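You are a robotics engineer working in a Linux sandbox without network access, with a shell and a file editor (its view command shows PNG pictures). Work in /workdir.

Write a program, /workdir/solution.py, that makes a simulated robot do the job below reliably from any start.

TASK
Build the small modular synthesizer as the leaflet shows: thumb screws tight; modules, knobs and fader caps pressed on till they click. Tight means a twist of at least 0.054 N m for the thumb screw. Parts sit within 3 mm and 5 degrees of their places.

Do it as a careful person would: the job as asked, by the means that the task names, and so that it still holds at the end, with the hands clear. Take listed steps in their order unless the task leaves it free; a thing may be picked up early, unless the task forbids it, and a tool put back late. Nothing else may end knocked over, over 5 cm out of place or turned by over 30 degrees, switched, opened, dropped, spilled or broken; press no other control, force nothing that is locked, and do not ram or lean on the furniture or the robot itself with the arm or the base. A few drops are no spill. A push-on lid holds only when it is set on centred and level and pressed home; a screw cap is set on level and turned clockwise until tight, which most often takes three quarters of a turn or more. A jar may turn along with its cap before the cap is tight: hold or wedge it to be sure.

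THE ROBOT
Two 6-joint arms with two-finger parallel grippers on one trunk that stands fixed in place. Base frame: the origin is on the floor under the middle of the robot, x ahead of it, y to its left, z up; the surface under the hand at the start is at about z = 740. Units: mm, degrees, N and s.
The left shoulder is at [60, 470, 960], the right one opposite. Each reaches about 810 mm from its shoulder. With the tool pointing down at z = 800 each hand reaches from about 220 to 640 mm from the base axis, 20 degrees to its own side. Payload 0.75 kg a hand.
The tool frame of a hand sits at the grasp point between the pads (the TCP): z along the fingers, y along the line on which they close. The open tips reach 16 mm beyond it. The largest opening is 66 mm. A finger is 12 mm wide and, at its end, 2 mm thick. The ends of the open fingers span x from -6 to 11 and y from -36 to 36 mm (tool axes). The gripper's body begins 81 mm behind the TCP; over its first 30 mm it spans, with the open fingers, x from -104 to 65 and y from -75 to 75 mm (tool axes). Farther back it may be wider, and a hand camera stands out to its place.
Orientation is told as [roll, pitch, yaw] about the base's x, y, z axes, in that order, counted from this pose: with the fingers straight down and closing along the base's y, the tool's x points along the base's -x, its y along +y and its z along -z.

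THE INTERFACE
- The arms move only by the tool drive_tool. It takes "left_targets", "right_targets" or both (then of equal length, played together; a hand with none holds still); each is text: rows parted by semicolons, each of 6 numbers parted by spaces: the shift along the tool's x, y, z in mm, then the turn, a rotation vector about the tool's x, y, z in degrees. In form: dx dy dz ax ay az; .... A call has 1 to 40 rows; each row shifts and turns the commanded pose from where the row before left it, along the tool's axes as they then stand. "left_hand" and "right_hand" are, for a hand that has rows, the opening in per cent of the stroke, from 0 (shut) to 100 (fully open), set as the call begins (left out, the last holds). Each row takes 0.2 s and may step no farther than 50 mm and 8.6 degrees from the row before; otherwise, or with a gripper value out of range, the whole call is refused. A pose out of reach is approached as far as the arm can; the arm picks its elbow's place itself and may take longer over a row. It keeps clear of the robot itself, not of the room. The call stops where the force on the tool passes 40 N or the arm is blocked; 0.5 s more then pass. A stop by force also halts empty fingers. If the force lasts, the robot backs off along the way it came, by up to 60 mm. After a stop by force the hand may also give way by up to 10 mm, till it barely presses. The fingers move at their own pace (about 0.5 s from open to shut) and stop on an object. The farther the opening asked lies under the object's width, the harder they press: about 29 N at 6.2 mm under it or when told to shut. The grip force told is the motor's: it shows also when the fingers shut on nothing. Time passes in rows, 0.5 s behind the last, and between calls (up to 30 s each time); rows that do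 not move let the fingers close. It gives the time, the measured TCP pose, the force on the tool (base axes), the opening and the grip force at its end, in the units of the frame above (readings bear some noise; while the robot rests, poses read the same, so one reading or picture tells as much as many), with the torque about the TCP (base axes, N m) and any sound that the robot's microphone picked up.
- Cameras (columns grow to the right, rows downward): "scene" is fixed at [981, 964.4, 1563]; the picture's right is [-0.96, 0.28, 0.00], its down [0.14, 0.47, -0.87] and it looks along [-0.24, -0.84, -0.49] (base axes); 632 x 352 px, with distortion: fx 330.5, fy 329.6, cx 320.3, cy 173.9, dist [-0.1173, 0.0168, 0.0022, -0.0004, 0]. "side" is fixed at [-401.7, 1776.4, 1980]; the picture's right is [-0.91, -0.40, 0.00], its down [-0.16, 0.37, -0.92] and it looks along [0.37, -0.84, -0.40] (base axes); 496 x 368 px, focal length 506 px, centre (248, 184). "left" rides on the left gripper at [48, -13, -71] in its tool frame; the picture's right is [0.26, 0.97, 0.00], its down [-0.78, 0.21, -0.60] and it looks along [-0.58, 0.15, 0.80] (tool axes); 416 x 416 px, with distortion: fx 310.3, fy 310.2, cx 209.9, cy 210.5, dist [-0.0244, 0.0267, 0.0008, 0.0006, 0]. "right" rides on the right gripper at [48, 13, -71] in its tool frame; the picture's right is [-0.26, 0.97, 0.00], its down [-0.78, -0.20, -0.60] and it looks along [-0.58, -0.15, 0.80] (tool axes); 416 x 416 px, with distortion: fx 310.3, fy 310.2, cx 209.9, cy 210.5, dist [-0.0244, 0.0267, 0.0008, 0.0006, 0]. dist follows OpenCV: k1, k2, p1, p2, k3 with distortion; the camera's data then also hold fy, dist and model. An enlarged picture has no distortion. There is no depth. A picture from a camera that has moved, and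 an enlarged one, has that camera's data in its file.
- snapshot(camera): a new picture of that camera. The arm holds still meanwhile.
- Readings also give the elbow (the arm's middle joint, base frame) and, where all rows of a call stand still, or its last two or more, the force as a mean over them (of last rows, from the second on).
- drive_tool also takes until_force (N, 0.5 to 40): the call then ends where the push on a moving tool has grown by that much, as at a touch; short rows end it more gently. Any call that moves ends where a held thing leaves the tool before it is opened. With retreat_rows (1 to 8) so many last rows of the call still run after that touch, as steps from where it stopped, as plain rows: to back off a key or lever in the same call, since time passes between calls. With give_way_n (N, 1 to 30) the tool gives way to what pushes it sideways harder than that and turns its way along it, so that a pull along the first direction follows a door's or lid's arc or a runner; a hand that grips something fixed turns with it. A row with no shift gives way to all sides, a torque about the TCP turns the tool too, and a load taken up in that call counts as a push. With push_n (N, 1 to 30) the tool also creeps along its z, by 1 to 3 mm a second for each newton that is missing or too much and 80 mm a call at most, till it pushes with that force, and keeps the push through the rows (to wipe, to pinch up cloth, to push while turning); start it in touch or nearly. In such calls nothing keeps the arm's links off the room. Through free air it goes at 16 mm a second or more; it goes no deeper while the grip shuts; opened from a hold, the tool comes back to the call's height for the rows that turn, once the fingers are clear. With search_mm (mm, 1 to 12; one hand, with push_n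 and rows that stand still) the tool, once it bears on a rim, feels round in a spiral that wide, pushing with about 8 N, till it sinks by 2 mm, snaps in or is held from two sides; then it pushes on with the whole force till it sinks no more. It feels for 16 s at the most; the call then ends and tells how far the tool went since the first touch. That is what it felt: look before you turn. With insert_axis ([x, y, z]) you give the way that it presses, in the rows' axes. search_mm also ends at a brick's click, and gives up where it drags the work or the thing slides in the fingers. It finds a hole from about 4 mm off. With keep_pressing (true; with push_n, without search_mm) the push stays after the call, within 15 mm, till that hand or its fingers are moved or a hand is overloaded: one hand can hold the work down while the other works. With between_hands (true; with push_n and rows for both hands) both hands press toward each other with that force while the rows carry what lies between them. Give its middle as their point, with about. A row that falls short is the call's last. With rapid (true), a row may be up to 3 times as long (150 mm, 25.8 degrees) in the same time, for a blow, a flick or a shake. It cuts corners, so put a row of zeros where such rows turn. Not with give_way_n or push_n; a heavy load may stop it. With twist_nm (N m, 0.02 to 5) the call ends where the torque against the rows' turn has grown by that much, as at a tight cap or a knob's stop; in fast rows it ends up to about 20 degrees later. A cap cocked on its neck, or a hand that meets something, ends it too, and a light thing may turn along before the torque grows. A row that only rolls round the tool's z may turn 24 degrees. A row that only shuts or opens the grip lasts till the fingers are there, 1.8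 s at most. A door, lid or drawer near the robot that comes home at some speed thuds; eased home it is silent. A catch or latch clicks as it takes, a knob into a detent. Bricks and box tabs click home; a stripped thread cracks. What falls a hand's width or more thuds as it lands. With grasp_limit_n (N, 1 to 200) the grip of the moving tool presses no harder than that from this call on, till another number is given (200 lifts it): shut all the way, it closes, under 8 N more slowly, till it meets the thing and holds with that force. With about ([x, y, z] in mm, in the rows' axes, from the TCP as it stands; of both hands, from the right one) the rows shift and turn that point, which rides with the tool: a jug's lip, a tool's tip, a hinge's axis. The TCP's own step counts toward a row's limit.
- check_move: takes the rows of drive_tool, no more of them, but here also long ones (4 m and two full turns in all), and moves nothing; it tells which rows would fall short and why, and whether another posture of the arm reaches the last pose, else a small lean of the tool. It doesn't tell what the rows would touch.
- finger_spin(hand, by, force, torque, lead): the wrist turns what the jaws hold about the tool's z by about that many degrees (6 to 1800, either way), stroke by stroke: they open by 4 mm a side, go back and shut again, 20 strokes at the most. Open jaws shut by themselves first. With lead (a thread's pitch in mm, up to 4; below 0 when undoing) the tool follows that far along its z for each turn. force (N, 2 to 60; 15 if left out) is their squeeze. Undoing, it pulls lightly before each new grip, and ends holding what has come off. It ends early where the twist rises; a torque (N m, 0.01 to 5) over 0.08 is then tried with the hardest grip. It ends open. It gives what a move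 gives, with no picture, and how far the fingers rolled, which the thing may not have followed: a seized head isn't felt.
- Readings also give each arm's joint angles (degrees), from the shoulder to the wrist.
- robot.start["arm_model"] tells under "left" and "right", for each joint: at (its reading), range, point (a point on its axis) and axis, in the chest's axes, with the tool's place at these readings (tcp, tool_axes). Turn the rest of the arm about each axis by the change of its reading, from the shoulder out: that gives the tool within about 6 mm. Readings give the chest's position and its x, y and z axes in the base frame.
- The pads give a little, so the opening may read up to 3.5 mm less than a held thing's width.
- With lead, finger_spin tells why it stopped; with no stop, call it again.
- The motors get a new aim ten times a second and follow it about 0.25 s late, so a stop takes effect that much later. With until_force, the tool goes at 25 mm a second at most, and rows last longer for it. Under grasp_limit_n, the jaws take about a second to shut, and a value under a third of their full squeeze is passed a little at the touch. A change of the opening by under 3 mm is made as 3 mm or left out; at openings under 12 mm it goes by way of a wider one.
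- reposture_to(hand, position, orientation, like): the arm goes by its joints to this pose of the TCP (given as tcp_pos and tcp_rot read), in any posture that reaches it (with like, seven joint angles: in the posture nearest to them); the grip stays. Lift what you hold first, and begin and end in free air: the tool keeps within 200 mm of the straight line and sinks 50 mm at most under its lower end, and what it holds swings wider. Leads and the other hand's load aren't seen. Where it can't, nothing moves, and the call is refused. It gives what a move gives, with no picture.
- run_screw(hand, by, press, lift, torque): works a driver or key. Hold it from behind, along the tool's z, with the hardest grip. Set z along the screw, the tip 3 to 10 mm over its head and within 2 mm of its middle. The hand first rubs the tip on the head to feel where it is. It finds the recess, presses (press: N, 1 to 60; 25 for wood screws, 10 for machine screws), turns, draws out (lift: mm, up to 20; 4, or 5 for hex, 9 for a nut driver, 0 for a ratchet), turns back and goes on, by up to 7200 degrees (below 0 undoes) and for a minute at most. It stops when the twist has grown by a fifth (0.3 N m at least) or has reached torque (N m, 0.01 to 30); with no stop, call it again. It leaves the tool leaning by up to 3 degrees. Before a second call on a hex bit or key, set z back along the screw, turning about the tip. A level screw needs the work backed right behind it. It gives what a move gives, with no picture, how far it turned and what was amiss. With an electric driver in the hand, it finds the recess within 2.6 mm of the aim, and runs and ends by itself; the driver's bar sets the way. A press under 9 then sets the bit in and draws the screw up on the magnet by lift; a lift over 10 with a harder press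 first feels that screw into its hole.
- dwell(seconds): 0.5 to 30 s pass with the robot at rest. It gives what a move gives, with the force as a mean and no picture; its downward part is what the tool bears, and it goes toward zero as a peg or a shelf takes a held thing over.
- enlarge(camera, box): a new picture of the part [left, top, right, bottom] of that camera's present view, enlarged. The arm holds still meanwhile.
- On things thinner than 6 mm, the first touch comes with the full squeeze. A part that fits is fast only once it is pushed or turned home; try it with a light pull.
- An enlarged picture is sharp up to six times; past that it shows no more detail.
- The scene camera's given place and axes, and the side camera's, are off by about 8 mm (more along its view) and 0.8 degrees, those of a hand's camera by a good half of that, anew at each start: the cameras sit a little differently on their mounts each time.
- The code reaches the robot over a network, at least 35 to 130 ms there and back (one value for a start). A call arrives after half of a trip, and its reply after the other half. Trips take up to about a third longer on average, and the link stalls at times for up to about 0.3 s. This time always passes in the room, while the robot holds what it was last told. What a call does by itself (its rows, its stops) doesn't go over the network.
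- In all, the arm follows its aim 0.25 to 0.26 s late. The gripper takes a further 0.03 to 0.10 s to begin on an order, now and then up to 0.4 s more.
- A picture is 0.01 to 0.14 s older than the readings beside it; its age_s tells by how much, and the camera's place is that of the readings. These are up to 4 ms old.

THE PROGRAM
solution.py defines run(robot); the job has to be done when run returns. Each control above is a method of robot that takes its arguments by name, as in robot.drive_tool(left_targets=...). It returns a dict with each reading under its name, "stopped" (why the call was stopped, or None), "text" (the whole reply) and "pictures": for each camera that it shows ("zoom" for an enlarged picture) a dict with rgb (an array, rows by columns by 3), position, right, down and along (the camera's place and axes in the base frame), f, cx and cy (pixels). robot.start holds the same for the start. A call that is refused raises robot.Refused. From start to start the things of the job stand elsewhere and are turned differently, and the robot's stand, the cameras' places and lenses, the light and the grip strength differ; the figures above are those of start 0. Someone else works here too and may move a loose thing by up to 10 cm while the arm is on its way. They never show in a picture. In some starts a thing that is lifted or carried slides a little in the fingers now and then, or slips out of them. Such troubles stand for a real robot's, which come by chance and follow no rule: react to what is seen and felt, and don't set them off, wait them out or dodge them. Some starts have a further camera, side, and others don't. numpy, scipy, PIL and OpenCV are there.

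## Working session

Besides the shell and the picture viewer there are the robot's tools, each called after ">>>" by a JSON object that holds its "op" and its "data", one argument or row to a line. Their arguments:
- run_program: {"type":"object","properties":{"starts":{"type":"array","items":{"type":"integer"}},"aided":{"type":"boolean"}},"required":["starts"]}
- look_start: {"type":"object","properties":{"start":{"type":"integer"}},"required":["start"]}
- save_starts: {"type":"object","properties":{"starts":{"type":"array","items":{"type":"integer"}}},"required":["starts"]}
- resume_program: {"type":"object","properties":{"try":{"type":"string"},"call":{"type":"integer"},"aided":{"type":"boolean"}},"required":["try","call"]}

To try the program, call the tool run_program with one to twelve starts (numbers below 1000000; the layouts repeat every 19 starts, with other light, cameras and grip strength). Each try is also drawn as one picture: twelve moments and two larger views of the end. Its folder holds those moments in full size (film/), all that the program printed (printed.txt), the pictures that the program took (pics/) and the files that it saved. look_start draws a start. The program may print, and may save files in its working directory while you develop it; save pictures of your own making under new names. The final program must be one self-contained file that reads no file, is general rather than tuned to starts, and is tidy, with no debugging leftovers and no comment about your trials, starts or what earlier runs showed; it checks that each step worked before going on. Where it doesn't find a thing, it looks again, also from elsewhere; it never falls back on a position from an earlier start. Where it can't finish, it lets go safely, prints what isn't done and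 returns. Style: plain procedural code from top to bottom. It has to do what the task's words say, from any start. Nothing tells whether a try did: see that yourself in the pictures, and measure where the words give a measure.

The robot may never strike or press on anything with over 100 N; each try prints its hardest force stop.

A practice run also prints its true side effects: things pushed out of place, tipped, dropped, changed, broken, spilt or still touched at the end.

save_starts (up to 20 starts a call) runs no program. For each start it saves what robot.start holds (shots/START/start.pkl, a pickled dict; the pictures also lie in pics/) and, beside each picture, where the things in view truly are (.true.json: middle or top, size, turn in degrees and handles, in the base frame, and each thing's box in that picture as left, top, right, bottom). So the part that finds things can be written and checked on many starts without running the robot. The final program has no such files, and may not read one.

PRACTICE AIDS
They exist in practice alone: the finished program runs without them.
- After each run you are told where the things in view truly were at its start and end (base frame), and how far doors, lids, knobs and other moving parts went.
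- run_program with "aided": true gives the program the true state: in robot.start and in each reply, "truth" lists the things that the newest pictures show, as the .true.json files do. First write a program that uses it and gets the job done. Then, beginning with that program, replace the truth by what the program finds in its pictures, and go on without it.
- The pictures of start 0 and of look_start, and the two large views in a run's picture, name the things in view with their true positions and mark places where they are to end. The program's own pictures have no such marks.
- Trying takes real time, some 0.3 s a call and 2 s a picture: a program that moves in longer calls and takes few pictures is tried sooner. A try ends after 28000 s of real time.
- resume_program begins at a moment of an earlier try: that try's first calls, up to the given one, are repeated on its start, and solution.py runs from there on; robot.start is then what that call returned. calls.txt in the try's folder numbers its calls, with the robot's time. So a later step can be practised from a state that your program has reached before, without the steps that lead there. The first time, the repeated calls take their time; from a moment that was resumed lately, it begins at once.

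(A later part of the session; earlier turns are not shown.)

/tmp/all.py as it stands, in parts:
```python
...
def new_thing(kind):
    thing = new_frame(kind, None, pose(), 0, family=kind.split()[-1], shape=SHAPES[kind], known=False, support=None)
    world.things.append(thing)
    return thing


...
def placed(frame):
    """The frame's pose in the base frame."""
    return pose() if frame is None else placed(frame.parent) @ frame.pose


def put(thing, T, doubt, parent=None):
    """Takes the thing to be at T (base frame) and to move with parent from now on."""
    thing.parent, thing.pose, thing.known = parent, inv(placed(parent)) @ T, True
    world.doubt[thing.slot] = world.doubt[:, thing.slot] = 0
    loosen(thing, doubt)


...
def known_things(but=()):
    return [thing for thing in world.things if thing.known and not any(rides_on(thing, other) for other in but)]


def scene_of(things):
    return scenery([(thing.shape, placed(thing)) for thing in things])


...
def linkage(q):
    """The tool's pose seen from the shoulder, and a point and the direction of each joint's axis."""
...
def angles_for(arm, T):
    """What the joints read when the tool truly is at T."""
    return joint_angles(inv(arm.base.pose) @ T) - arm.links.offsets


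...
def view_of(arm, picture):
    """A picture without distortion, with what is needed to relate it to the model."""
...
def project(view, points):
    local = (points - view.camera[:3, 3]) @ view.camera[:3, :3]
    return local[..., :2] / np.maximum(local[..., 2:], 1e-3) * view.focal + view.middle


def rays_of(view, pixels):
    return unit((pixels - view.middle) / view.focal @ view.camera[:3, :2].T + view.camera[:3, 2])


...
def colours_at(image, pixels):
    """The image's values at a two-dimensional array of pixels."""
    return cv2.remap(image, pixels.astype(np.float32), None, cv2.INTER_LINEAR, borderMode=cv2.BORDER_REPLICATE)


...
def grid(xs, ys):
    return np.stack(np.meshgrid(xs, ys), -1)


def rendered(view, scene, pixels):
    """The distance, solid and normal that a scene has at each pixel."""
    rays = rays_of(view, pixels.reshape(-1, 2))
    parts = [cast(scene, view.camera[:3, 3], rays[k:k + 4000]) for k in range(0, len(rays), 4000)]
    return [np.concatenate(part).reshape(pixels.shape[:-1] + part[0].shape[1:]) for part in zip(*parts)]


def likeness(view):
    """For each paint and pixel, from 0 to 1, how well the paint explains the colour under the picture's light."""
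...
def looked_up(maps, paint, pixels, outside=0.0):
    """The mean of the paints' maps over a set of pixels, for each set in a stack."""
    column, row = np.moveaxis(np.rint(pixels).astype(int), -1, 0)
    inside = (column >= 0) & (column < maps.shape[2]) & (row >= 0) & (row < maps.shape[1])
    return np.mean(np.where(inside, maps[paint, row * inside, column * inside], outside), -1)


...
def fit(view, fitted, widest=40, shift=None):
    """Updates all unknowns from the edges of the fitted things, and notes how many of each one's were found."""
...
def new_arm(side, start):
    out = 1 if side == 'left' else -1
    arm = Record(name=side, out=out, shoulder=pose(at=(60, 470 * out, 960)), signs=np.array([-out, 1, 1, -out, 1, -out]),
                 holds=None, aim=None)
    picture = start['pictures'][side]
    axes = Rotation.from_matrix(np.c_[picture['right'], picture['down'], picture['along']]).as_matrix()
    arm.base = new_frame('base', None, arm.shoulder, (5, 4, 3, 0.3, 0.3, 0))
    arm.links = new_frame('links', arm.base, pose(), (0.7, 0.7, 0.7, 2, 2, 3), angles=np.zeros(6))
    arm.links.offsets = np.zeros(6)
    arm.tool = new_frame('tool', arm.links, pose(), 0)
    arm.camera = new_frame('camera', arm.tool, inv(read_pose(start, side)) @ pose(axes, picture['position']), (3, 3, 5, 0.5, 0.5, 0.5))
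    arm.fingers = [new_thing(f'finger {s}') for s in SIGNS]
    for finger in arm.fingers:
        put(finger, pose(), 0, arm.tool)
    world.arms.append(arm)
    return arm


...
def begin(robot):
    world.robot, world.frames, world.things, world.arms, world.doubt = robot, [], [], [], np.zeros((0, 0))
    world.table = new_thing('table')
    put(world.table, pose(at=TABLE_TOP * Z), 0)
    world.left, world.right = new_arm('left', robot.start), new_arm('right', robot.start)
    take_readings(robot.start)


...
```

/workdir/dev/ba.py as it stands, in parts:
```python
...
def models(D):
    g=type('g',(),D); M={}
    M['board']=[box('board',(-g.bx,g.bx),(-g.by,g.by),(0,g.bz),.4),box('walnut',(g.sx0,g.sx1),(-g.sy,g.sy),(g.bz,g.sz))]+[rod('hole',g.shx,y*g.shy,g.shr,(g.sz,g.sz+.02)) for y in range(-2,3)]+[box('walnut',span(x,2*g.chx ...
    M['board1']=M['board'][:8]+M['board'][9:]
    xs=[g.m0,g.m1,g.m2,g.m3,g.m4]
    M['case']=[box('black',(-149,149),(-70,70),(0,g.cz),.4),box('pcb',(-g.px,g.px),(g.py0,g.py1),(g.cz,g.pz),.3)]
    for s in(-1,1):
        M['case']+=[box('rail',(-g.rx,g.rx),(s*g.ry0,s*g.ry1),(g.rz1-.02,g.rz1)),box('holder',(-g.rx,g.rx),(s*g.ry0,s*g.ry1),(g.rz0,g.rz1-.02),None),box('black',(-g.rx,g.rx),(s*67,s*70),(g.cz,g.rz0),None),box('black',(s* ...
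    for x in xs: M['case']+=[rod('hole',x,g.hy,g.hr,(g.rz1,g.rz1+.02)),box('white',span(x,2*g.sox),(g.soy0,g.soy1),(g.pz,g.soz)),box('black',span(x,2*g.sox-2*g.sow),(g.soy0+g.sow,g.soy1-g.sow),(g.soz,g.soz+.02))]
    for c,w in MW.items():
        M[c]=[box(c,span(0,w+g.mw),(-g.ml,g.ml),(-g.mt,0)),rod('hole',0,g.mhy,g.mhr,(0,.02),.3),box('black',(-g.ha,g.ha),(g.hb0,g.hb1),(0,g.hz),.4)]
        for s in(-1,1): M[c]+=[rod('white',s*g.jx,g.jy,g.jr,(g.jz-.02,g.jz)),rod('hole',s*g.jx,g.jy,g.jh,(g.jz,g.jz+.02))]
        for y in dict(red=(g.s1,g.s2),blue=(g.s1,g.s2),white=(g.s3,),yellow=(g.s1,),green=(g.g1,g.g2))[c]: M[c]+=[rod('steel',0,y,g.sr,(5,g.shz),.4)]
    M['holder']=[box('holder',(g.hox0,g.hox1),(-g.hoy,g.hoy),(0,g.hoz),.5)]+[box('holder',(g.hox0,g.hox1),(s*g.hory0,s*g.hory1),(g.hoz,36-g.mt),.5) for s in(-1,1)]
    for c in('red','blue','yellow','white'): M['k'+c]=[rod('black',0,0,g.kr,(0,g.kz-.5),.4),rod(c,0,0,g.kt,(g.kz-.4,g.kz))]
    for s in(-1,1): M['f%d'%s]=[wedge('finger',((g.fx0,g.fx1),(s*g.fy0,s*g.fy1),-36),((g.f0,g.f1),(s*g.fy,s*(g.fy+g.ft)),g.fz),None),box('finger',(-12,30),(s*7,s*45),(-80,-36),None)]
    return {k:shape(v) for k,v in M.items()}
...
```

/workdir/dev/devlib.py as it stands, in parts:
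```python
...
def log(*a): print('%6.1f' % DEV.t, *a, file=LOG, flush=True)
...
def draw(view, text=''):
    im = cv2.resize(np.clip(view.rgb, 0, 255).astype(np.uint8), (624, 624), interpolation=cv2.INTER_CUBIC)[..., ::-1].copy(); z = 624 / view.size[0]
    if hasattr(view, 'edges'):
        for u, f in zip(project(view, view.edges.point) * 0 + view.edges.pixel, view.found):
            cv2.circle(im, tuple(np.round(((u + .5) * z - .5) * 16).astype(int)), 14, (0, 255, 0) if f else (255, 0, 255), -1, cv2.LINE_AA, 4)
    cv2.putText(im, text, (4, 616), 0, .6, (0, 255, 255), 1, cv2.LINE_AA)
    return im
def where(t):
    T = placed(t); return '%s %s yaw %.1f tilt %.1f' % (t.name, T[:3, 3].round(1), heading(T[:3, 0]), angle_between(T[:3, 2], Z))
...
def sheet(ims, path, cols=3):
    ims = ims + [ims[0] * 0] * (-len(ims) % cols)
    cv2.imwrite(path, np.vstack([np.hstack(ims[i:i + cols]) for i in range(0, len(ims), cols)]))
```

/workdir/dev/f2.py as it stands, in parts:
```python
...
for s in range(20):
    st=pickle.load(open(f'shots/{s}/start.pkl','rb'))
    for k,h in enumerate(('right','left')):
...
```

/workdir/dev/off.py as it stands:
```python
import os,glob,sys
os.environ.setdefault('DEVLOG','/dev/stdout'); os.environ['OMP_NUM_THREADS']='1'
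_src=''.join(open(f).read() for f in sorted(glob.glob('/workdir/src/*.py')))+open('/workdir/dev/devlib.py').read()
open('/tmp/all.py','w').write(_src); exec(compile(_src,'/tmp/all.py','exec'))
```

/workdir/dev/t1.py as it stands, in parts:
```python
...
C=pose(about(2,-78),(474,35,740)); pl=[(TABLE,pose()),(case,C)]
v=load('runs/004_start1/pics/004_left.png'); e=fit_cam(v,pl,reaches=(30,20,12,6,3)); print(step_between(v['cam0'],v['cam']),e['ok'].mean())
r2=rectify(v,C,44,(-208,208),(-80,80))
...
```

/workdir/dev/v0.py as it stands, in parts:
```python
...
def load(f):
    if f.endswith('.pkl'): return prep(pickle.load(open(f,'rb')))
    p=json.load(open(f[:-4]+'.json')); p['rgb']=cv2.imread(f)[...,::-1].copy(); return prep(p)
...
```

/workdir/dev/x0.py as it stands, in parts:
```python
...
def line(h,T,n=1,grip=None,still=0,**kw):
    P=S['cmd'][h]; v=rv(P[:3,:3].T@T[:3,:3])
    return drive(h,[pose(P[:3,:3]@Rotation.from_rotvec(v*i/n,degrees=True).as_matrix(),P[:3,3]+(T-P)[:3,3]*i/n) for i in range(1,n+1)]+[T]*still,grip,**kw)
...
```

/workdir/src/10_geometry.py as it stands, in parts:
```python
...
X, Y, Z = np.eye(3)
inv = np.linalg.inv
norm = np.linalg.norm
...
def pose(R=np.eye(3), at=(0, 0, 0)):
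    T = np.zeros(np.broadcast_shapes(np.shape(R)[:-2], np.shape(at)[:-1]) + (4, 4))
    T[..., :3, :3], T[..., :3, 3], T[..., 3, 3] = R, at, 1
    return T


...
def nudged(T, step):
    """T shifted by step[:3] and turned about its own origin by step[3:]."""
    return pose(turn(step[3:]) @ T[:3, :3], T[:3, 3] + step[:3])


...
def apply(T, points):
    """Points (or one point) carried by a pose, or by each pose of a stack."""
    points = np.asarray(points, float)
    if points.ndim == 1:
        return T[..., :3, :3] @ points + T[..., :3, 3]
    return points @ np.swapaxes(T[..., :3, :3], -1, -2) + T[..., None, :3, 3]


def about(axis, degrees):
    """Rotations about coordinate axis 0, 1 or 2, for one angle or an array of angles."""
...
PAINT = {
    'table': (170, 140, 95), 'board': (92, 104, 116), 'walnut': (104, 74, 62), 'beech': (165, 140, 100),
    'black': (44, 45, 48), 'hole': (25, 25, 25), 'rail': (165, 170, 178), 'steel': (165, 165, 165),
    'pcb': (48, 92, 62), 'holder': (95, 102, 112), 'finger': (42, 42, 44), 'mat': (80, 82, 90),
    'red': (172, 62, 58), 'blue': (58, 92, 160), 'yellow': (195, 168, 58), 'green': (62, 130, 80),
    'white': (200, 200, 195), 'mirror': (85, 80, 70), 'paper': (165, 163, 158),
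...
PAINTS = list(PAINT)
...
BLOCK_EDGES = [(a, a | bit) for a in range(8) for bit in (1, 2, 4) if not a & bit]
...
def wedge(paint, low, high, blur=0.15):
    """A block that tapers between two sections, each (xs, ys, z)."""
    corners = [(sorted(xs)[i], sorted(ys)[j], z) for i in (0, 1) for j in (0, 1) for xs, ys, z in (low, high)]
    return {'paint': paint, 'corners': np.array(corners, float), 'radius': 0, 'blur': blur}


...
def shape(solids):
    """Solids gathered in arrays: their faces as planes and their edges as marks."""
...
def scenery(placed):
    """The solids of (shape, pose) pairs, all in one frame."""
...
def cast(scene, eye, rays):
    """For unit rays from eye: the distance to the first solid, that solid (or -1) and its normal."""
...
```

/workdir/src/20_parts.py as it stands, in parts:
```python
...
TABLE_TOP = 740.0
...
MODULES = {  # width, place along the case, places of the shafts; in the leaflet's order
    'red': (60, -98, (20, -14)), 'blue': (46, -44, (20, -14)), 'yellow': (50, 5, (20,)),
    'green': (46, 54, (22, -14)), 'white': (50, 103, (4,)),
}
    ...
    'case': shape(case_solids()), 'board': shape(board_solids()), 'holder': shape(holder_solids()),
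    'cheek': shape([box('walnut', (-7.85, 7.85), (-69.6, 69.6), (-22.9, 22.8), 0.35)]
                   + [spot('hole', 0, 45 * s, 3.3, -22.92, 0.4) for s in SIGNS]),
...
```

View /workdir/v/a.png

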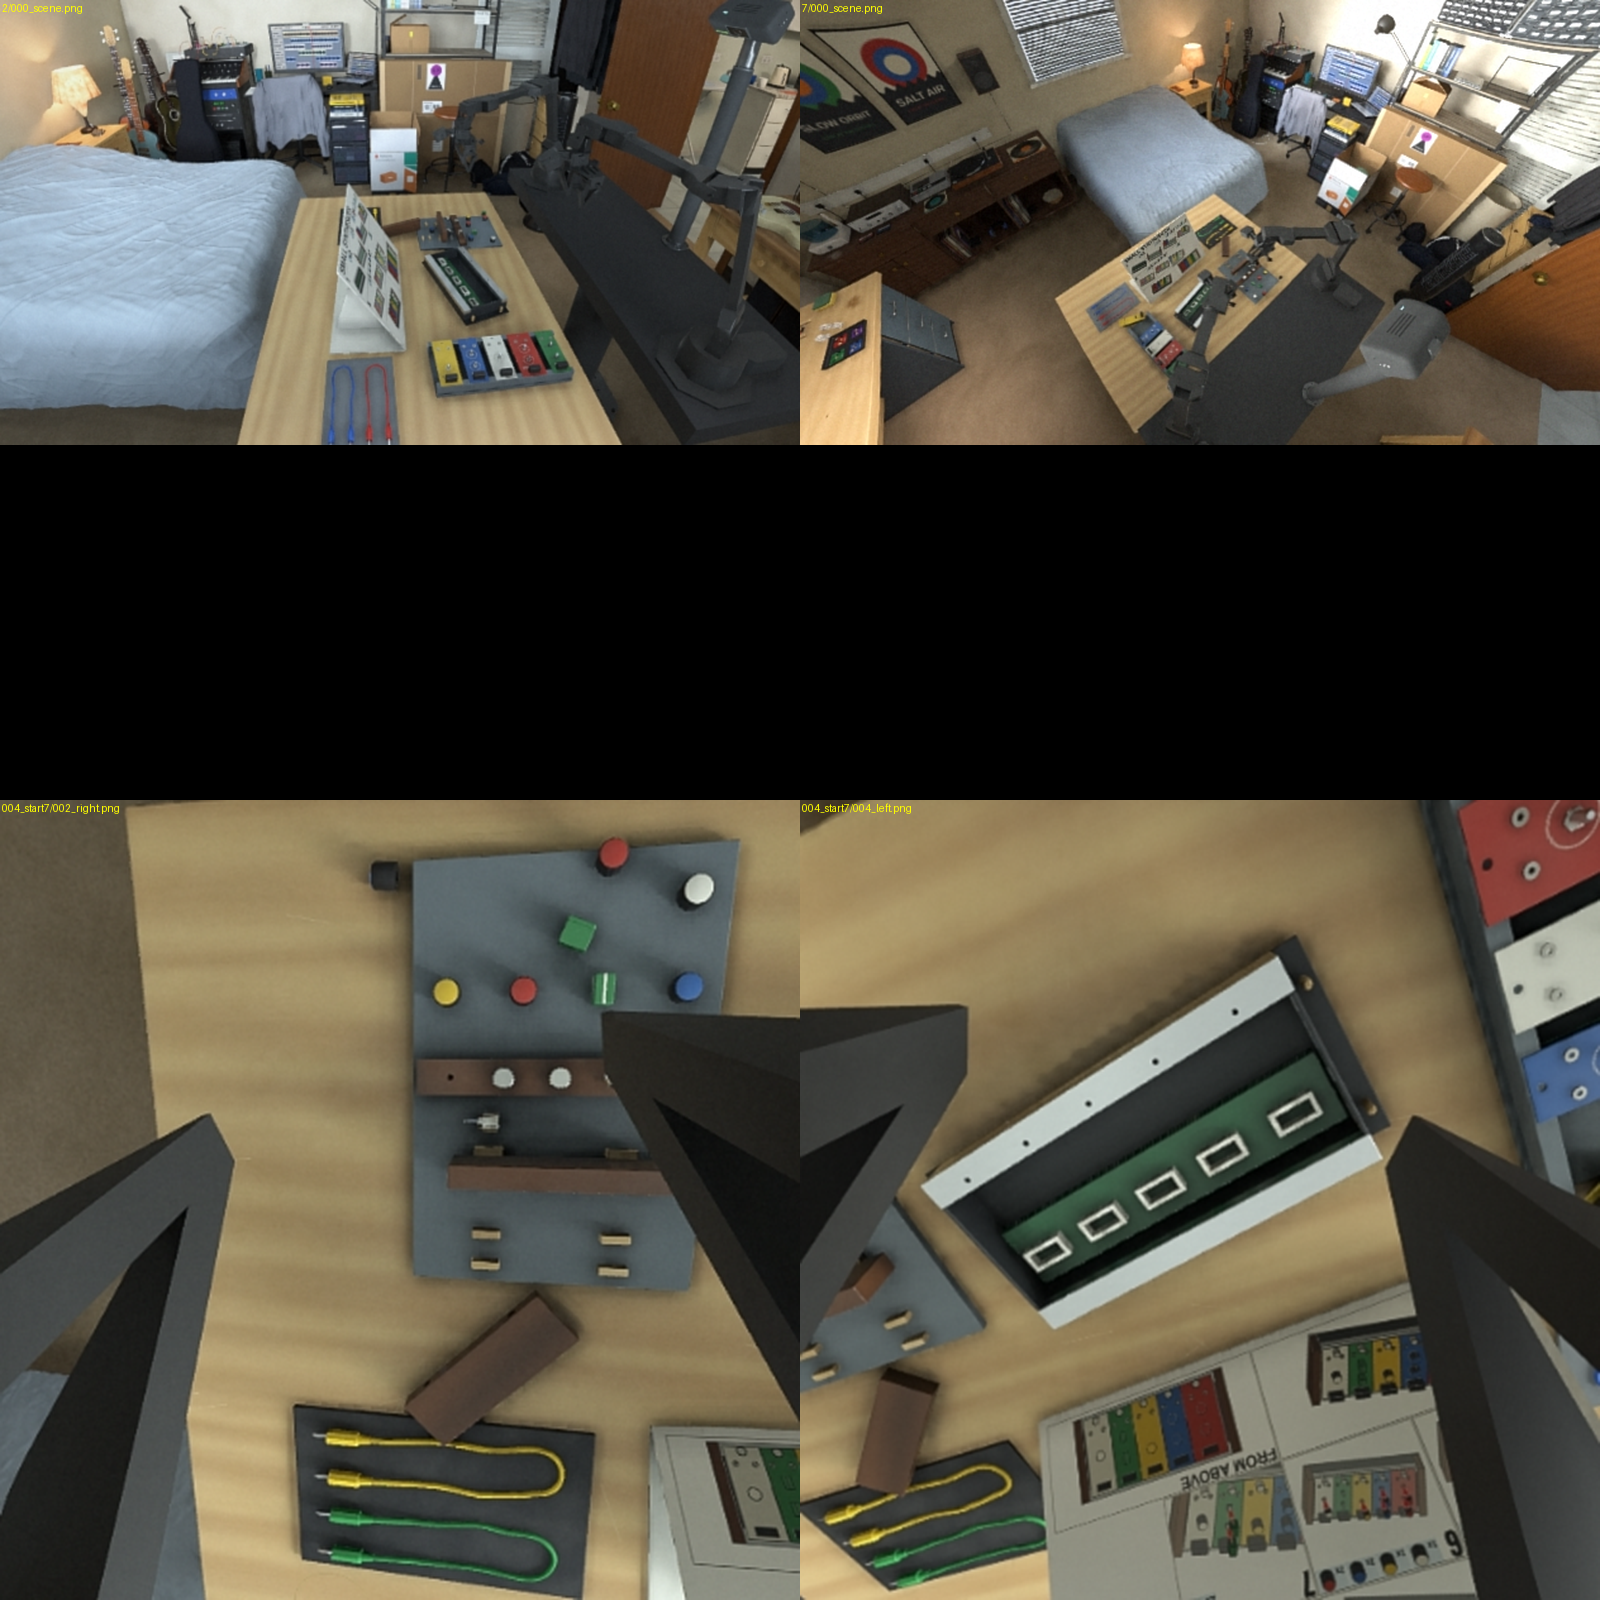

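```bash
cd /workdir && python3 - <<'EOF'
p='src/20_parts.py'; s=open(p).read()
s=s.replace('''    'cheek': shape(''','''    'leaflet': shape([wedge('paper', ((-210, 210), (-96, -92), 0), ((-210, 210), (37, 41), 265), 3),
                      wedge('paper', ((-208, 208), (-92, 96), 0), ((-208, 208), (41, 42), 263), None)]),
    'cheek': shape(''')
open(p,'w').write(s)
EOF
cat > src/60_find.py <<'EOF'
# ---------------------------------------------------------------- finding things in a picture

UPRIGHT, ON_SIDE, ON_END, OVERTURNED = np.eye(3), about(1, 90), about(0, 90), about(1, 180)
RESTS = {  # the paint to look for; then the ways to lie: turn, height of the origin, and the yaw after which it looks the same
    'case': ('pcb', (UPRIGHT, 0, 360)), 'board': ('board', (UPRIGHT, 0, 360)), 'leaflet': ('paper', (UPRIGHT, 0, 360)),
    'module': (None, (UPRIGHT, 33, 360)),
    'cheek': ('walnut', (UPRIGHT, 23, 180), (ON_SIDE, 8, 360), (OVERTURNED, 23, 180)),
    'screw': ('steel', (UPRIGHT, 8.5, 1), (about(1, 85), 7, 360), (OVERTURNED, 5.5, 1)),
    'knob': (None, (UPRIGHT, 8, 1), (ON_SIDE, 8.7, 360), (OVERTURNED, 8, 1)),
    'cap': ('green', (UPRIGHT, 8, 180), (ON_SIDE, 6, 360), (ON_END, 9, 360), (OVERTURNED, 8, 180)),
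}


def extent(thing):
    return norm(thing.shape['corners'], axis=-1).max()


def evidence(view, but=()):
    """For each paint, how much better than the known things it explains each pixel; and those things' distance."""
    scene, maps = scene_of(known_things(but)), likeness(view)
    depth, first, _ = rendered(view, scene, grid(np.arange(0.5, view.size[0], 2), np.arange(0.5, view.size[1], 2)))
    depth, paint = (cv2.resize(np.float32(image), tuple(view.size), interpolation=cv2.INTER_NEAREST) for image in (depth, scene['paint'][first]))
    near = np.array([cv2.dilate(np.uint8(paint == k), np.ones((5, 5))) for k in range(len(PAINTS))])
    gains = (maps - np.max(maps * near, 0)) * (1 - near[PAINTS.index('finger')])
    return Record(view=view, scene=scene, gains=gains, depth=depth)


def outline(clues, thing, T, stride):
    """The pixels and paints of a thing at T where it isn't hidden, with a rim of pixels of paint -1."""
    view = clues.view
    corners = np.clip(project(view, apply(T, thing.shape['corners'].reshape(-1, 3))), -view.size, 2 * view.size)
    pixels = grid(*(np.arange(low - stride, high + 2 * stride, stride) for low, high in zip(corners.min(0), corners.max(0))))
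    depth, first, _ = rendered(view, scenery([(thing.shape, T)]), pixels)
    shows = (cv2.dilate(np.uint8(first >= 0), np.ones((3, 3))) > 0) & ((first < 0) | (depth < colours_at(clues.depth, pixels) + 12))
    return pixels[shows], np.where(first >= 0, thing.shape['paint'][first], -1)[shows]


def key_gain(clues, thing):
    key = RESTS[thing.family][0] or thing.name.split()[0]
    return np.maximum(clues.gains[[PAINTS.index(key), PAINTS.index('black' if thing.family == 'knob' else key)]].max(0), 0)


def match(clues, thing, T, fineness=20, steps=0):
    """The area (mm2) that a thing explains at T or, with steps, at the best level shift from there; and that pose."""
    view = clues.view
    away = T[:3, 3] - view.camera[:3, 3]
    size = extent(thing) / fineness
    stride = view.focal[0] * size / max(away @ view.camera[:3, 2], 40)
    pixels, paint = outline(clues, thing, T, stride)
    if len(paint) == 0:
        return 0.0, T
    shifts = stride * grid(np.arange(-steps, steps + 1), np.arange(-steps, steps + 1)).reshape(-1, 1, 2)
    scores = looked_up(clues.maps, paint, pixels + shifts) * len(paint) * size ** 2
    ray = rays_of(view, project(view, T[:3, 3]) + shifts[scores.argmax(), 0])
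    return scores.max(), pose(T[:3, :3], view.camera[:3, 3] + ray * away[2] / ray[2]) if steps else T


def ground(scene, point):
    """The height of the first surface under a point."""
    return point[2] - cast(scene, point, -Z[None])[0][0]


def sightings(clues, thing, around, radius, most=4):
    """Poses in which the thing may be lying within a radius around a point, as (area explained, pose), best first."""
    view, eye, found = clues.view, clues.view.camera[:3, 3], []
    size = view.focal[0] * extent(thing) / norm(around - eye)
    clues.maps = np.r_[clues.gains, -key_gain(clues, thing)[None]]
    points = eye + rays_of(view, grid(*map(np.arange, view.size))) * (clues.depth[..., None] - min(extent(thing), 30))
    heat = cv2.blur(key_gain(clues, thing), (int(0.8 * size) + 1,) * 2) * (norm((points - around)[..., :2], axis=-1) < radius)
    for _ in range(most):
        row, column = np.unravel_index(heat.argmax(), heat.shape)
        if heat[row, column] < 0.06:
            break
        cv2.circle(heat, (int(column), int(row)), int(size), 0, -1)
        seed, step = points[row, column], 30 if extent(thing) < 30 else 12
        floor = ground(clues.scene, seed + 12 * Z) if extent(thing) < 30 else TABLE_TOP + 5 * (thing.family == 'cheek')
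        options = []
        for R, height, period in RESTS[thing.family][1:]:
            ring = [match(clues, thing, pose(about(2, yaw) @ R, (*seed[:2], floor + height)), 9, 6) for yaw in range(0, period, step)]
            peaks = [one for k, one in enumerate(ring) if one[0] >= max(ring[k - 1][0], ring[(k + 1) % len(ring)][0])]
            for _, T in sorted(peaks, key=lambda one: -one[0])[:2]:
                for fineness, yaw in ((18, step / 3), (30, step / 8)):
                    score, T = max((match(clues, thing, nudged(T, [0, 0, 0, 0, 0, s * yaw]), fineness, 2) for s in (-1, 0, 1)),
                                   key=lambda one: one[0])
                options.append((score, T))
        found += options
    return sorted(found, key=lambda one: -one[0])


EOF
cat >> dev/devlib.py <<'EOF'
def wire(im, view, thing, T, colour, text=''):
    z = im.shape[1] / view.size[0]
    for c in thing.shape['corners'][:4 if thing.family in ('module', 'case', 'board') else 3]:
        u = (project(view, apply(T, c)) + .5) * z - .5
        for a, b in BLOCK_EDGES: cv2.line(im, tuple(np.clip(u[a] * 8, -1e6, 1e6).astype(int)), tuple(np.clip(u[b] * 8, -1e6, 1e6).astype(int)), colour, 1, cv2.LINE_AA, 3)
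    cv2.putText(im, text, tuple(np.clip(project(view, T[:3, 3]) * z + 10, -1e4, 1e4).astype(int)), 0, .5, (255, 255, 255), 1, cv2.LINE_AA)
EOF
cat > /tmp/t2.py <<'EOF'
exec(open('/workdir/dev/off.py').read())
import json
ims=[]
for s in range(1,19):
    d=glob.glob(f'runs/00[45]_start{s}')[0]; start=pickle.load(open(f'shots/{s}/start.pkl','rb'))
    for f,kinds in (('002_right',['board']),('004_left',['case','leaflet']),('006_left',[c+' module' for c in MODULES])):
        if f[:3]!=sys.argv[1]: continue
        begin(Record(start=start)); arm=getattr(world,f[4:]); p=json.load(open(f'{d}/pics/{f}.json')); p['rgb']=cv2.imread(f'{d}/pics/{f}.png')[...,::-1]
        C=pose(Rotation.from_matrix(np.c_[p['right'],p['down'],p['along']]).as_matrix(),p['position']); arm.links.angles=angles_for(arm,C@inv(arm.camera.pose)); arm.links.pose=linkage(arm.links.angles)[0]
        v=view_of(arm,p); fit(v,arm.fingers); out=[s,[round(float(t.support),2) for t in arm.fingers]]; ws=[]
        for k in kinds:
            t=new_thing(k); t0=time.time(); c=evidence(v); S=sightings(c,t,np.array([720 if k=='leaflet' else 450,{'2':-250,'4':0,'6':330}[f[2]],750.]),300,2)
            if S:
                put(t,S[0][1],(40,40,10 if 'mod' in k else .1,.1,.1,15)); fit(v,[t],12); out+=[k,[int(a) for a,_ in S[:3]],'%.2f'%(t.support or 0)]; ws.append(t)
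        print(*out,'%.1fs'%(time.time()-t0),v.tint); del v.edges; im=cv2.resize(draw(v),(260,260),interpolation=cv2.INTER_AREA)
        for t in ws: wire(im,v,t,placed(t),(255,0,255))
        ims.append(im)
sheet(ims,'v/a.png',6)
EOF
python3 /tmp/t2.py 004
```

```text
1 [0.15, 0.73] case [12340, 6795, 646] 0.88 leaflet [1289, 648, 0] 0.00 0.3s [-0.1  -0.01  0.1 ]
2 [0.96, 0.96] case [10999, 5484, 498] 0.86 leaflet [8568, 7128, 5734] 0.00 0.3s [-0.01  0.02  0.09]
3 [0.76, 0.96] case [11785, 6733, 883] 0.88 leaflet [3625, 3212, 2534] 0.00 0.3s [-0.12 -0.04  0.08]
4 [0.78, 0.96] case [9219, 5778, 493] 0.85 leaflet [24082, 23544, 22735] 0.00 0.3s [-0.18 -0.25 -0.24]
5 [0.85, 0.96] case [15453, 9418, 804] 0.89 leaflet [13519, 13015, 11630] 0.96 0.3s [-0.24 -0.22 -0.15]
6 [0.04, 0.63] case [15784, 14449, 9283] 0.86 leaflet [9627, 9181, 8545] 0.00 0.3s [0.13 0.12 0.18]
7 [0.35, 0.85] case [17377, 16823, 11105] 0.86 leaflet [7893, 7715, 7598] 0.42 0.3s [-0.13 -0.09 -0.06]
8 [0.79, 0.93] case [10291, 8711, 5774] 0.67 leaflet [18790, 18648, 18261] 0.00 0.3s [0.03 0.08 0.12]
9 [0.85, 0.57] case [12745, 6767] 0.87 leaflet [14626, 14395, 14298] 1.00 0.3s [-0.11 -0.06  0.04]
10 [0.74, 0.88] case [16100, 14511, 9531] 0.85 leaflet [6805, 6767, 5639] 0.00 0.3s [-0.17 -0.14 -0.08]
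11 [0.95, 0.85] case [13403, 12808, 6647] 0.92 leaflet [25416, 24112, 9835] 1.00 0.3s [-0.16 -0.11 -0.07]
12 [0.54, 0.89] case [15745, 15692, 9222] 0.87 leaflet [10183, 10103, 8754] 0.84 0.3s [0.14 0.18 0.27]
13 [0.46, 0.66] case [8494, 5714, 110] 0.84 leaflet [4190, 3229, 2318] 0.43 0.3s [0.11 0.17 0.23]
14 [0.76, 0.4] case [8857, 5513] 0.92 leaflet [23171, 18658, 18617] 0.00 0.3s [-0.34 -0.39 -0.37]
15 [0.92, 0.85] case [10977, 6489, -3387] 0.87 leaflet [35, 0, 0] 0.00 0.3s [0.02 0.05 0.07]
16 [0.78, 0.88] case [8141, 5110, 1006] 0.61 leaflet [3277, 3063, 2757] 0.00 0.3s [0.08 0.08 0.13]
17 [0.74, 0.93] case [13539, 8287, 464] 0.89 leaflet [24059, 23863, 23307] 0.00 0.3s [-0.23 -0.19 -0.14]
18 [0.74, 0.89] case [17974, 11187, 1633] 0.87 leaflet [13938, 13432, 13190] 0.00 0.3s [-0.05 -0.03 -0.02]
```

View /workdir/v/a.png

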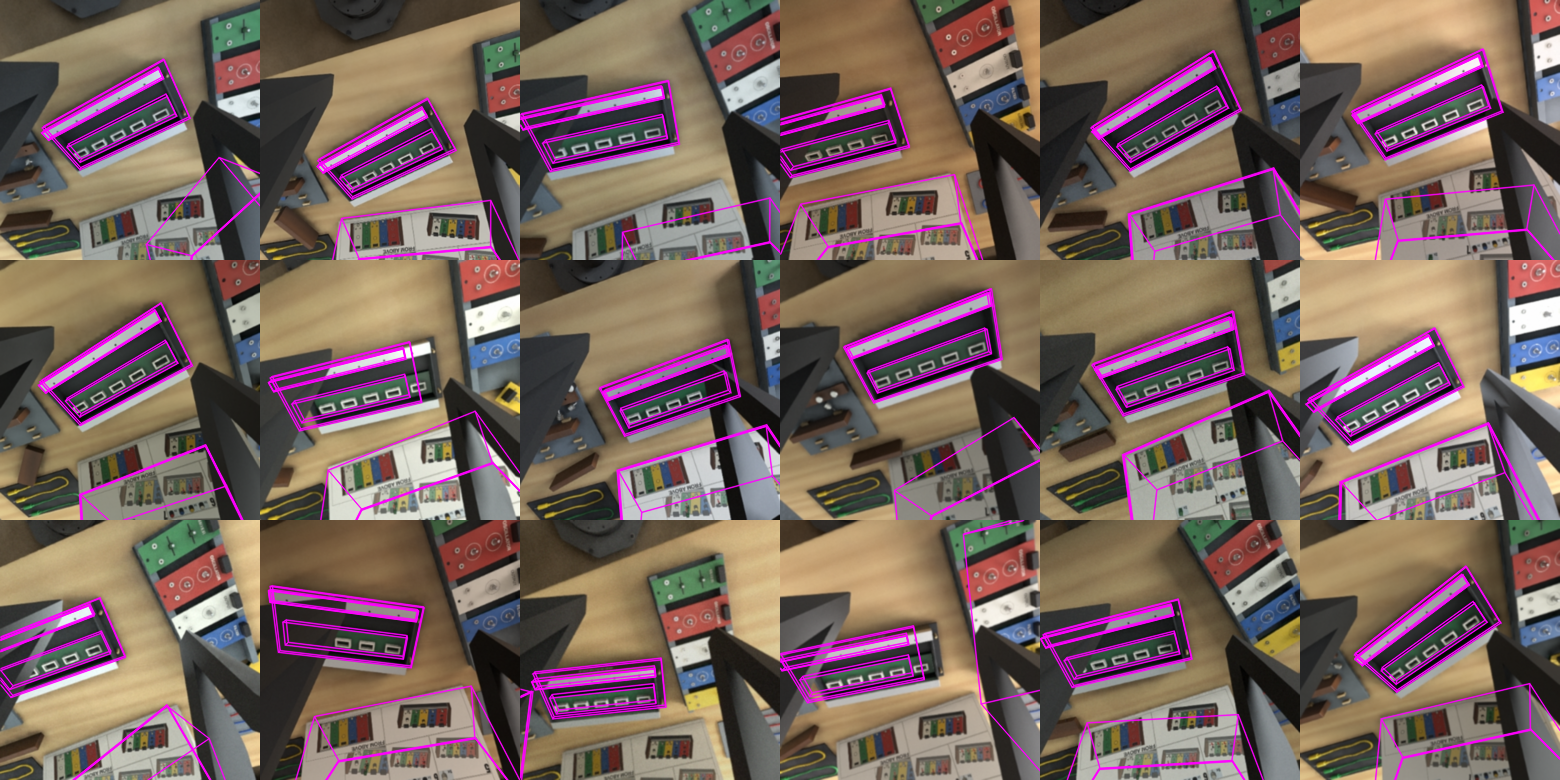

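```bash
cd /workdir && cat >> dev/devlib.py <<'EOF'
def colour_stats(v, stats, but=()):
    likeness(v); sc = scene_of(known_things(but)); px = grid(np.arange(0, v.size[0], 2), np.arange(0, v.size[1], 2)); _, first, facing = rendered(v, sc, px)
    paint = sc['paint'][first]; seen = colours_at(v.rgb, px)
    for k, n in enumerate(PAINTS):
        for up in (0, 1):
            m = cv2.erode(np.uint8((paint == k) & ((facing[..., 2] > .7) == up)), np.ones((3, 3))) > 0
            if m.sum() > 8: stats.setdefault((n, up), []).append(np.median(np.log(seen[m] + 12) - v.tint, 0))
def show_stats(stats):
    for (n, up), a in sorted(stats.items()):
        a = np.array(a); g = a - np.log(np.add(PAINT[n], 12)); l = g.mean(1); c = g - l[:, None]
        print('%-7s' % n, 'top ' if up else 'side', '%3d' % len(a), (np.exp(np.median(a, 0)) - 12).round(0), 'light', np.percentile(l, [3, 50, 97]), 'chroma', np.median(c, 0), 'sd', c.std(0))
EOF
python3 - <<'EOF'
s=open('/tmp/t2.py').read()
s=s.replace("ims=[]","ims=[]; stats={}").replace("if f[:3]!=sys.argv[1]: continue","").replace("['case','leaflet']","['case']")
s=s.replace("        print(*out,'%.1fs'%(time.time()-t0),v.tint);","        colour_stats(v,stats,[t for t in ws if (t.support or 0)<.7])\n        if f[2]=='4': continue\n        print(*out);").replace("out+=[k,[int(a) for a,_ in S[:3]]","out+=[k[:2],[int(a) for a,_ in S[:2]]")
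open('/tmp/t2.py','w').write(s)
EOF
echo "show_stats(stats)" >> /tmp/t2.py; python3 /tmp/t2.py
```

```text
1 [1.0, 1.0] bo [11970, 11776] 0.71
1 [0.7, 1.0] re [2840, 2798] 0.76 bl [1908, 1878] 0.87 ye [2564, 2161] 0.80 gr [1909, 1640] 0.73 wh [2331, 2239] 0.91
2 [1.0, 0.88] bo [12101, 11428] 0.75Traceback (most recent call last):
  File "/tmp/t2.py", line 8, in <module>
    begin(Record(start=start)); arm=getattr(world,f[4:]); p=json.load(open(f'{d}/pics/{f}.json')); p['rgb']=cv2.imread(f'{d}/pics/{f}.png')[...,::-1]
                                                                      ~~~~^^^^^^^^^^^^^^^^^^^^^^
FileNotFoundError: [Errno 2] No such file or directory: 'runs/004_start2/pics/006_left.json'
```

View /workdir/v/a.png

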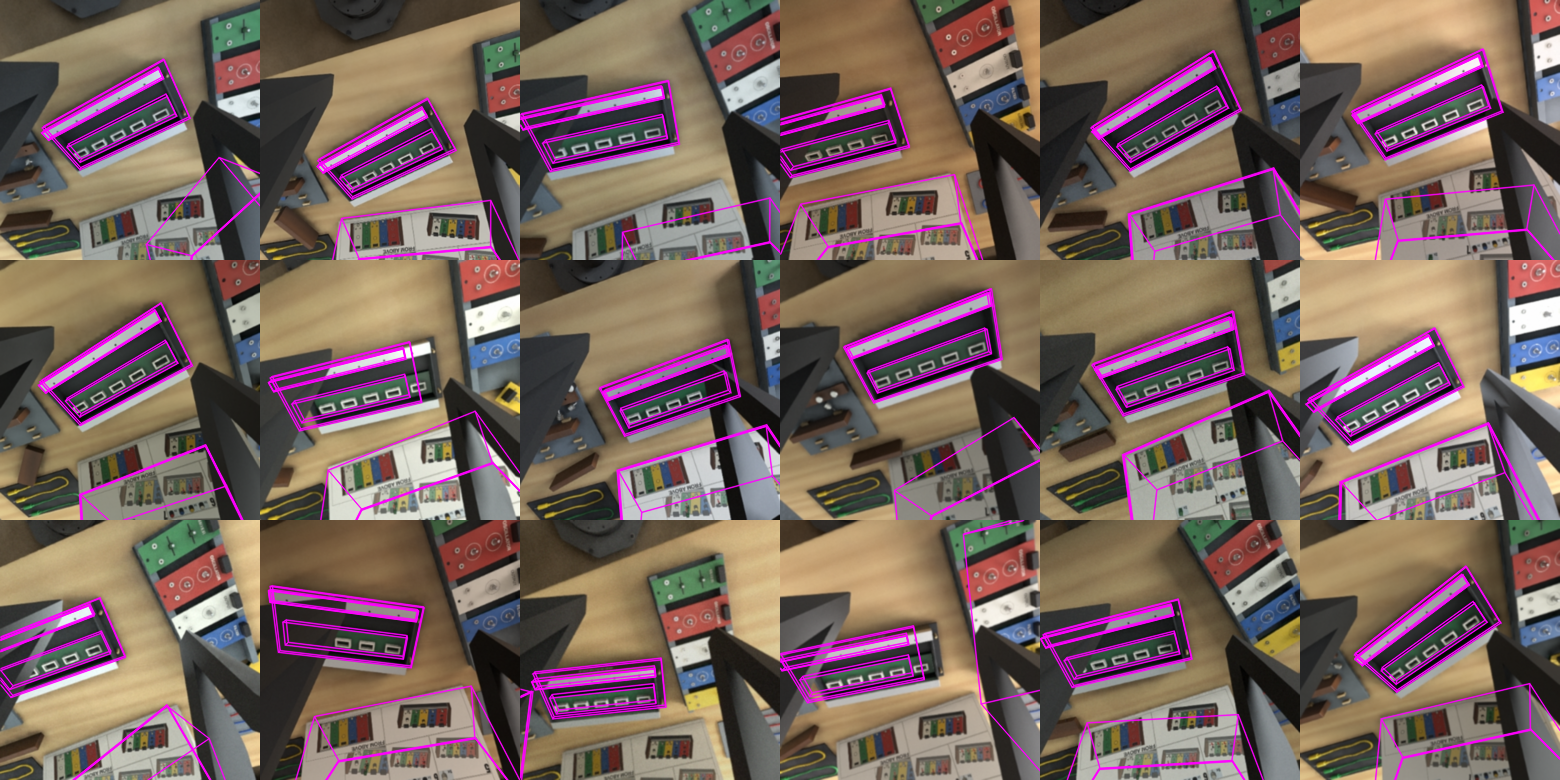

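```bash
cd /workdir && python3 - <<'EOF'
s=open('/tmp/t2.py').read()
s=s.replace("        begin(Record","        if not os.path.exists(f'{d}/pics/{f}.json'): continue\n        begin(Record").replace("(260,260)","(220,220)").replace("'v/a.png',6","'v/a.png',8")
open('/tmp/t2.py','w').write(s)
EOF
python3 /tmp/t2.py
```

```text
1 [1.0, 1.0] bo [11970, 11776] 0.71
1 [0.7, 1.0] re [2840, 2798] 0.76 bl [1908, 1878] 0.87 ye [2564, 2161] 0.80 gr [1909, 1640] 0.73 wh [2331, 2239] 0.91
2 [1.0, 0.88] bo [12101, 11428] 0.75
3 [1.0, 0.96] bo [15712, 15190] 0.69
3 [0.92, 1.0] re [2779, 2440] 0.68 bl [1788, 1374] 0.80 ye [2682, 2348] 0.76 gr [1738, 1404] 0.83 wh [2256, 2239] 0.89
4 [0.96, 0.89] bo [16110, 15515] 0.66
4 [0.96, 1.0] re [2785, 2757] 0.78 bl [1838, 1828] 0.74 ye [1466, 1365] 0.72 gr [2138, 1719] 0.88 wh [2226, 1886] 0.96
5 [1.0, 0.92] bo [11581, 11038] 0.63
5 [0.65, 1.0] re [3570, 3547] 0.73 bl [2151, 2133] 0.79 ye [2006, 1980] 0.73 gr [2564, 2304] 0.81 wh [2098, 1744] 0.87
6 [1.0, 1.0] bo [13023, 11148] 0.76
6 [0.07, 0.59] re [3780, 3732] 0.78 bl [1834, 1825] 0.79 ye [1242, 1229] 0.76 gr [1567, 1483] 0.83 wh [3202, 2606] 0.98
7 [0.96, 0.92] bo [13298, 11669] 0.69
7 [0.48, 1.0] re [3521, 3169] 0.77 bl [2448, 1895] 0.81 ye [1803, 1729] 0.34 gr [2548, 2537] 0.81 wh [2478, 2339] 0.83
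8 [1.0, 0.91] bo [12754, 12401] 0.71
9 [0.81, 0.96] bo [6705, 6286] 0.72
10 [0.96, 0.92] bo [7736, 7629] 0.62
11 [0.93, 0.77] bo [7445, 5862] 0.64
11 [0.81, 1.0] re [3698, 3364] 0.76 bl [2229, 2190] 0.85 ye [2734, 2723] 0.75 gr [1956, 1921] 0.79 wh [1610, 1323] 0.98
12 [1.0, 0.96] bo [15280, 13452] 0.72
12 [0.88, 1.0] re [3718, 3667] 0.78 bl [2097, 1665] 0.69 ye [2607, 2198] 0.70 gr [2230, 2111] 0.81 wh [3439, 3027] 0.95
13 [0.78, 0.83] bo [13160, 13104] 0.70
13 [1.0, 1.0] re [2022, 1878] 0.67 bl [1777, 1777] 0.78 ye [2905, 2880] 0.70 gr [1884, 1473] 0.82 wh [1984, 1980] 0.94
14 [1.0, 0.92] bo [13252, 13164] 0.71
14 [0.78, 0.35] re [3169, 3138] 0.75 bl [2227, 2219] 0.86 ye [2816, 2763] 0.66 gr [2209, 1786] 0.83 wh [1774, 1400] 0.87
15 [0.96, 0.96] bo [12972, 11371] 0.78
15 [0.81, 1.0] re [1632, 1576] 0.62 bl [1869, 1841] 0.69 ye [2458, 2109] 0.81 gr [731, 717] 0.59 wh [1169, 1054] 0.72
16 [0.5, 0.67] bo [11493, 10882] 0.67
16 [0.78, 0.8] re [2933, 2883] 0.59 bl [1934, 1447] 0.74 ye [2373, 2173] 0.80 gr [1990, 1627] 0.81 wh [2580, 1902] 0.77
17 [0.52, 0.91] bo [15946, 15492] 0.76
17 [1.0, 1.0] re [3565, 3470] 0.76 bl [2827, 2259] 0.88 ye [3123, 2714] 0.78 gr [2425, 1961] 0.89 wh [2349, 1997] 0.97
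18 [0.93, 0.96] bo [8091, 6949] 0.57
18 [0.48, 1.0] re [3797, 3797] 0.74 bl [2628, 2617] 0.69 ye [2611, 2606] 0.31 gr [2815, 2525] 0.79 wh [2345, 2330] 0.23
black   side  16 [19. 21. 20.] light [-1.09 -0.59 -0.25] chroma [ 0.01  0.05 -0.06] sd [0.05 0.01 0.05]
black   top   30 [50. 51. 48.] light [-0.17  0.07  0.21] chroma [ 0.04  0.03 -0.07] sd [0.02 0.01 0.02]
blue    top   11 [ 77.  99. 131.] light [-0.06  0.04  0.11] chroma [ 0.19  0.02 -0.21] sd [0.03 0.01 0.02]
board   top   10 [89. 93. 92.] light [-0.14 -0.11 -0.04] chroma [ 0.09  0.01 -0.1 ] sd [0.01 0.   0.01]
finger  side  50 [46. 43. 39.] light [-0.21  0.    0.33] chroma [ 0.08  0.03 -0.1 ] sd [0.02 0.   0.02]
green   top   13 [ 68. 110.  70.] light [-0.16 -0.06  0.02] chroma [ 0.15 -0.09 -0.04] sd [0.02 0.02 0.01]
mirror  side   1 [61. 67. 56.] light [-0.2 -0.2 -0.2] chroma [-0.07  0.06  0.02] sd [0. 0. 0.]
mirror  top   16 [39. 42. 34.] light [-0.75 -0.58 -0.32] chroma [-0.07  0.07  0.  ] sd [0.03 0.02 0.01]
pcb     side   1 [ 4. 17.  7.] light [-1.32 -1.32 -1.32] chroma [-0.01  0.06 -0.05] sd [0. 0. 0.]
pcb     top   16 [56. 83. 60.] light [-0.17  0.01  0.09] chroma [ 0.12 -0.09 -0.03] sd [0.04 0.04 0.01]
rail    top   16 [197. 197. 185.] light [-0.14  0.12  0.2 ] chroma [ 0.05  0.02 -0.07] sd [0.01 0.   0.01]
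red     top   10 [157.  69.  59.] light [-0.08  0.01  0.06] chroma [-0.1   0.09  0.01] sd [0.04 0.01 0.02]
table   top   50 [149. 126.  91.] light [-0.26 -0.08 -0.01] chroma [-0.02 -0.01  0.03] sd [0.03 0.01 0.04]
walnut  top   10 [92. 69. 54.] light [-0.12 -0.1  -0.05] chroma [-0.01  0.04 -0.02] sd [0.02 0.   0.01]
white   top   13 [189. 184. 162.] light [-0.17 -0.1   0.  ] chroma [ 0.04  0.02 -0.06] sd [0.01 0.   0.01]
yellow  top   10 [195. 167.  66.] light [-0.03  0.03  0.11] chroma [-0.03 -0.05  0.08] sd [0.04 0.01 0.05]
```

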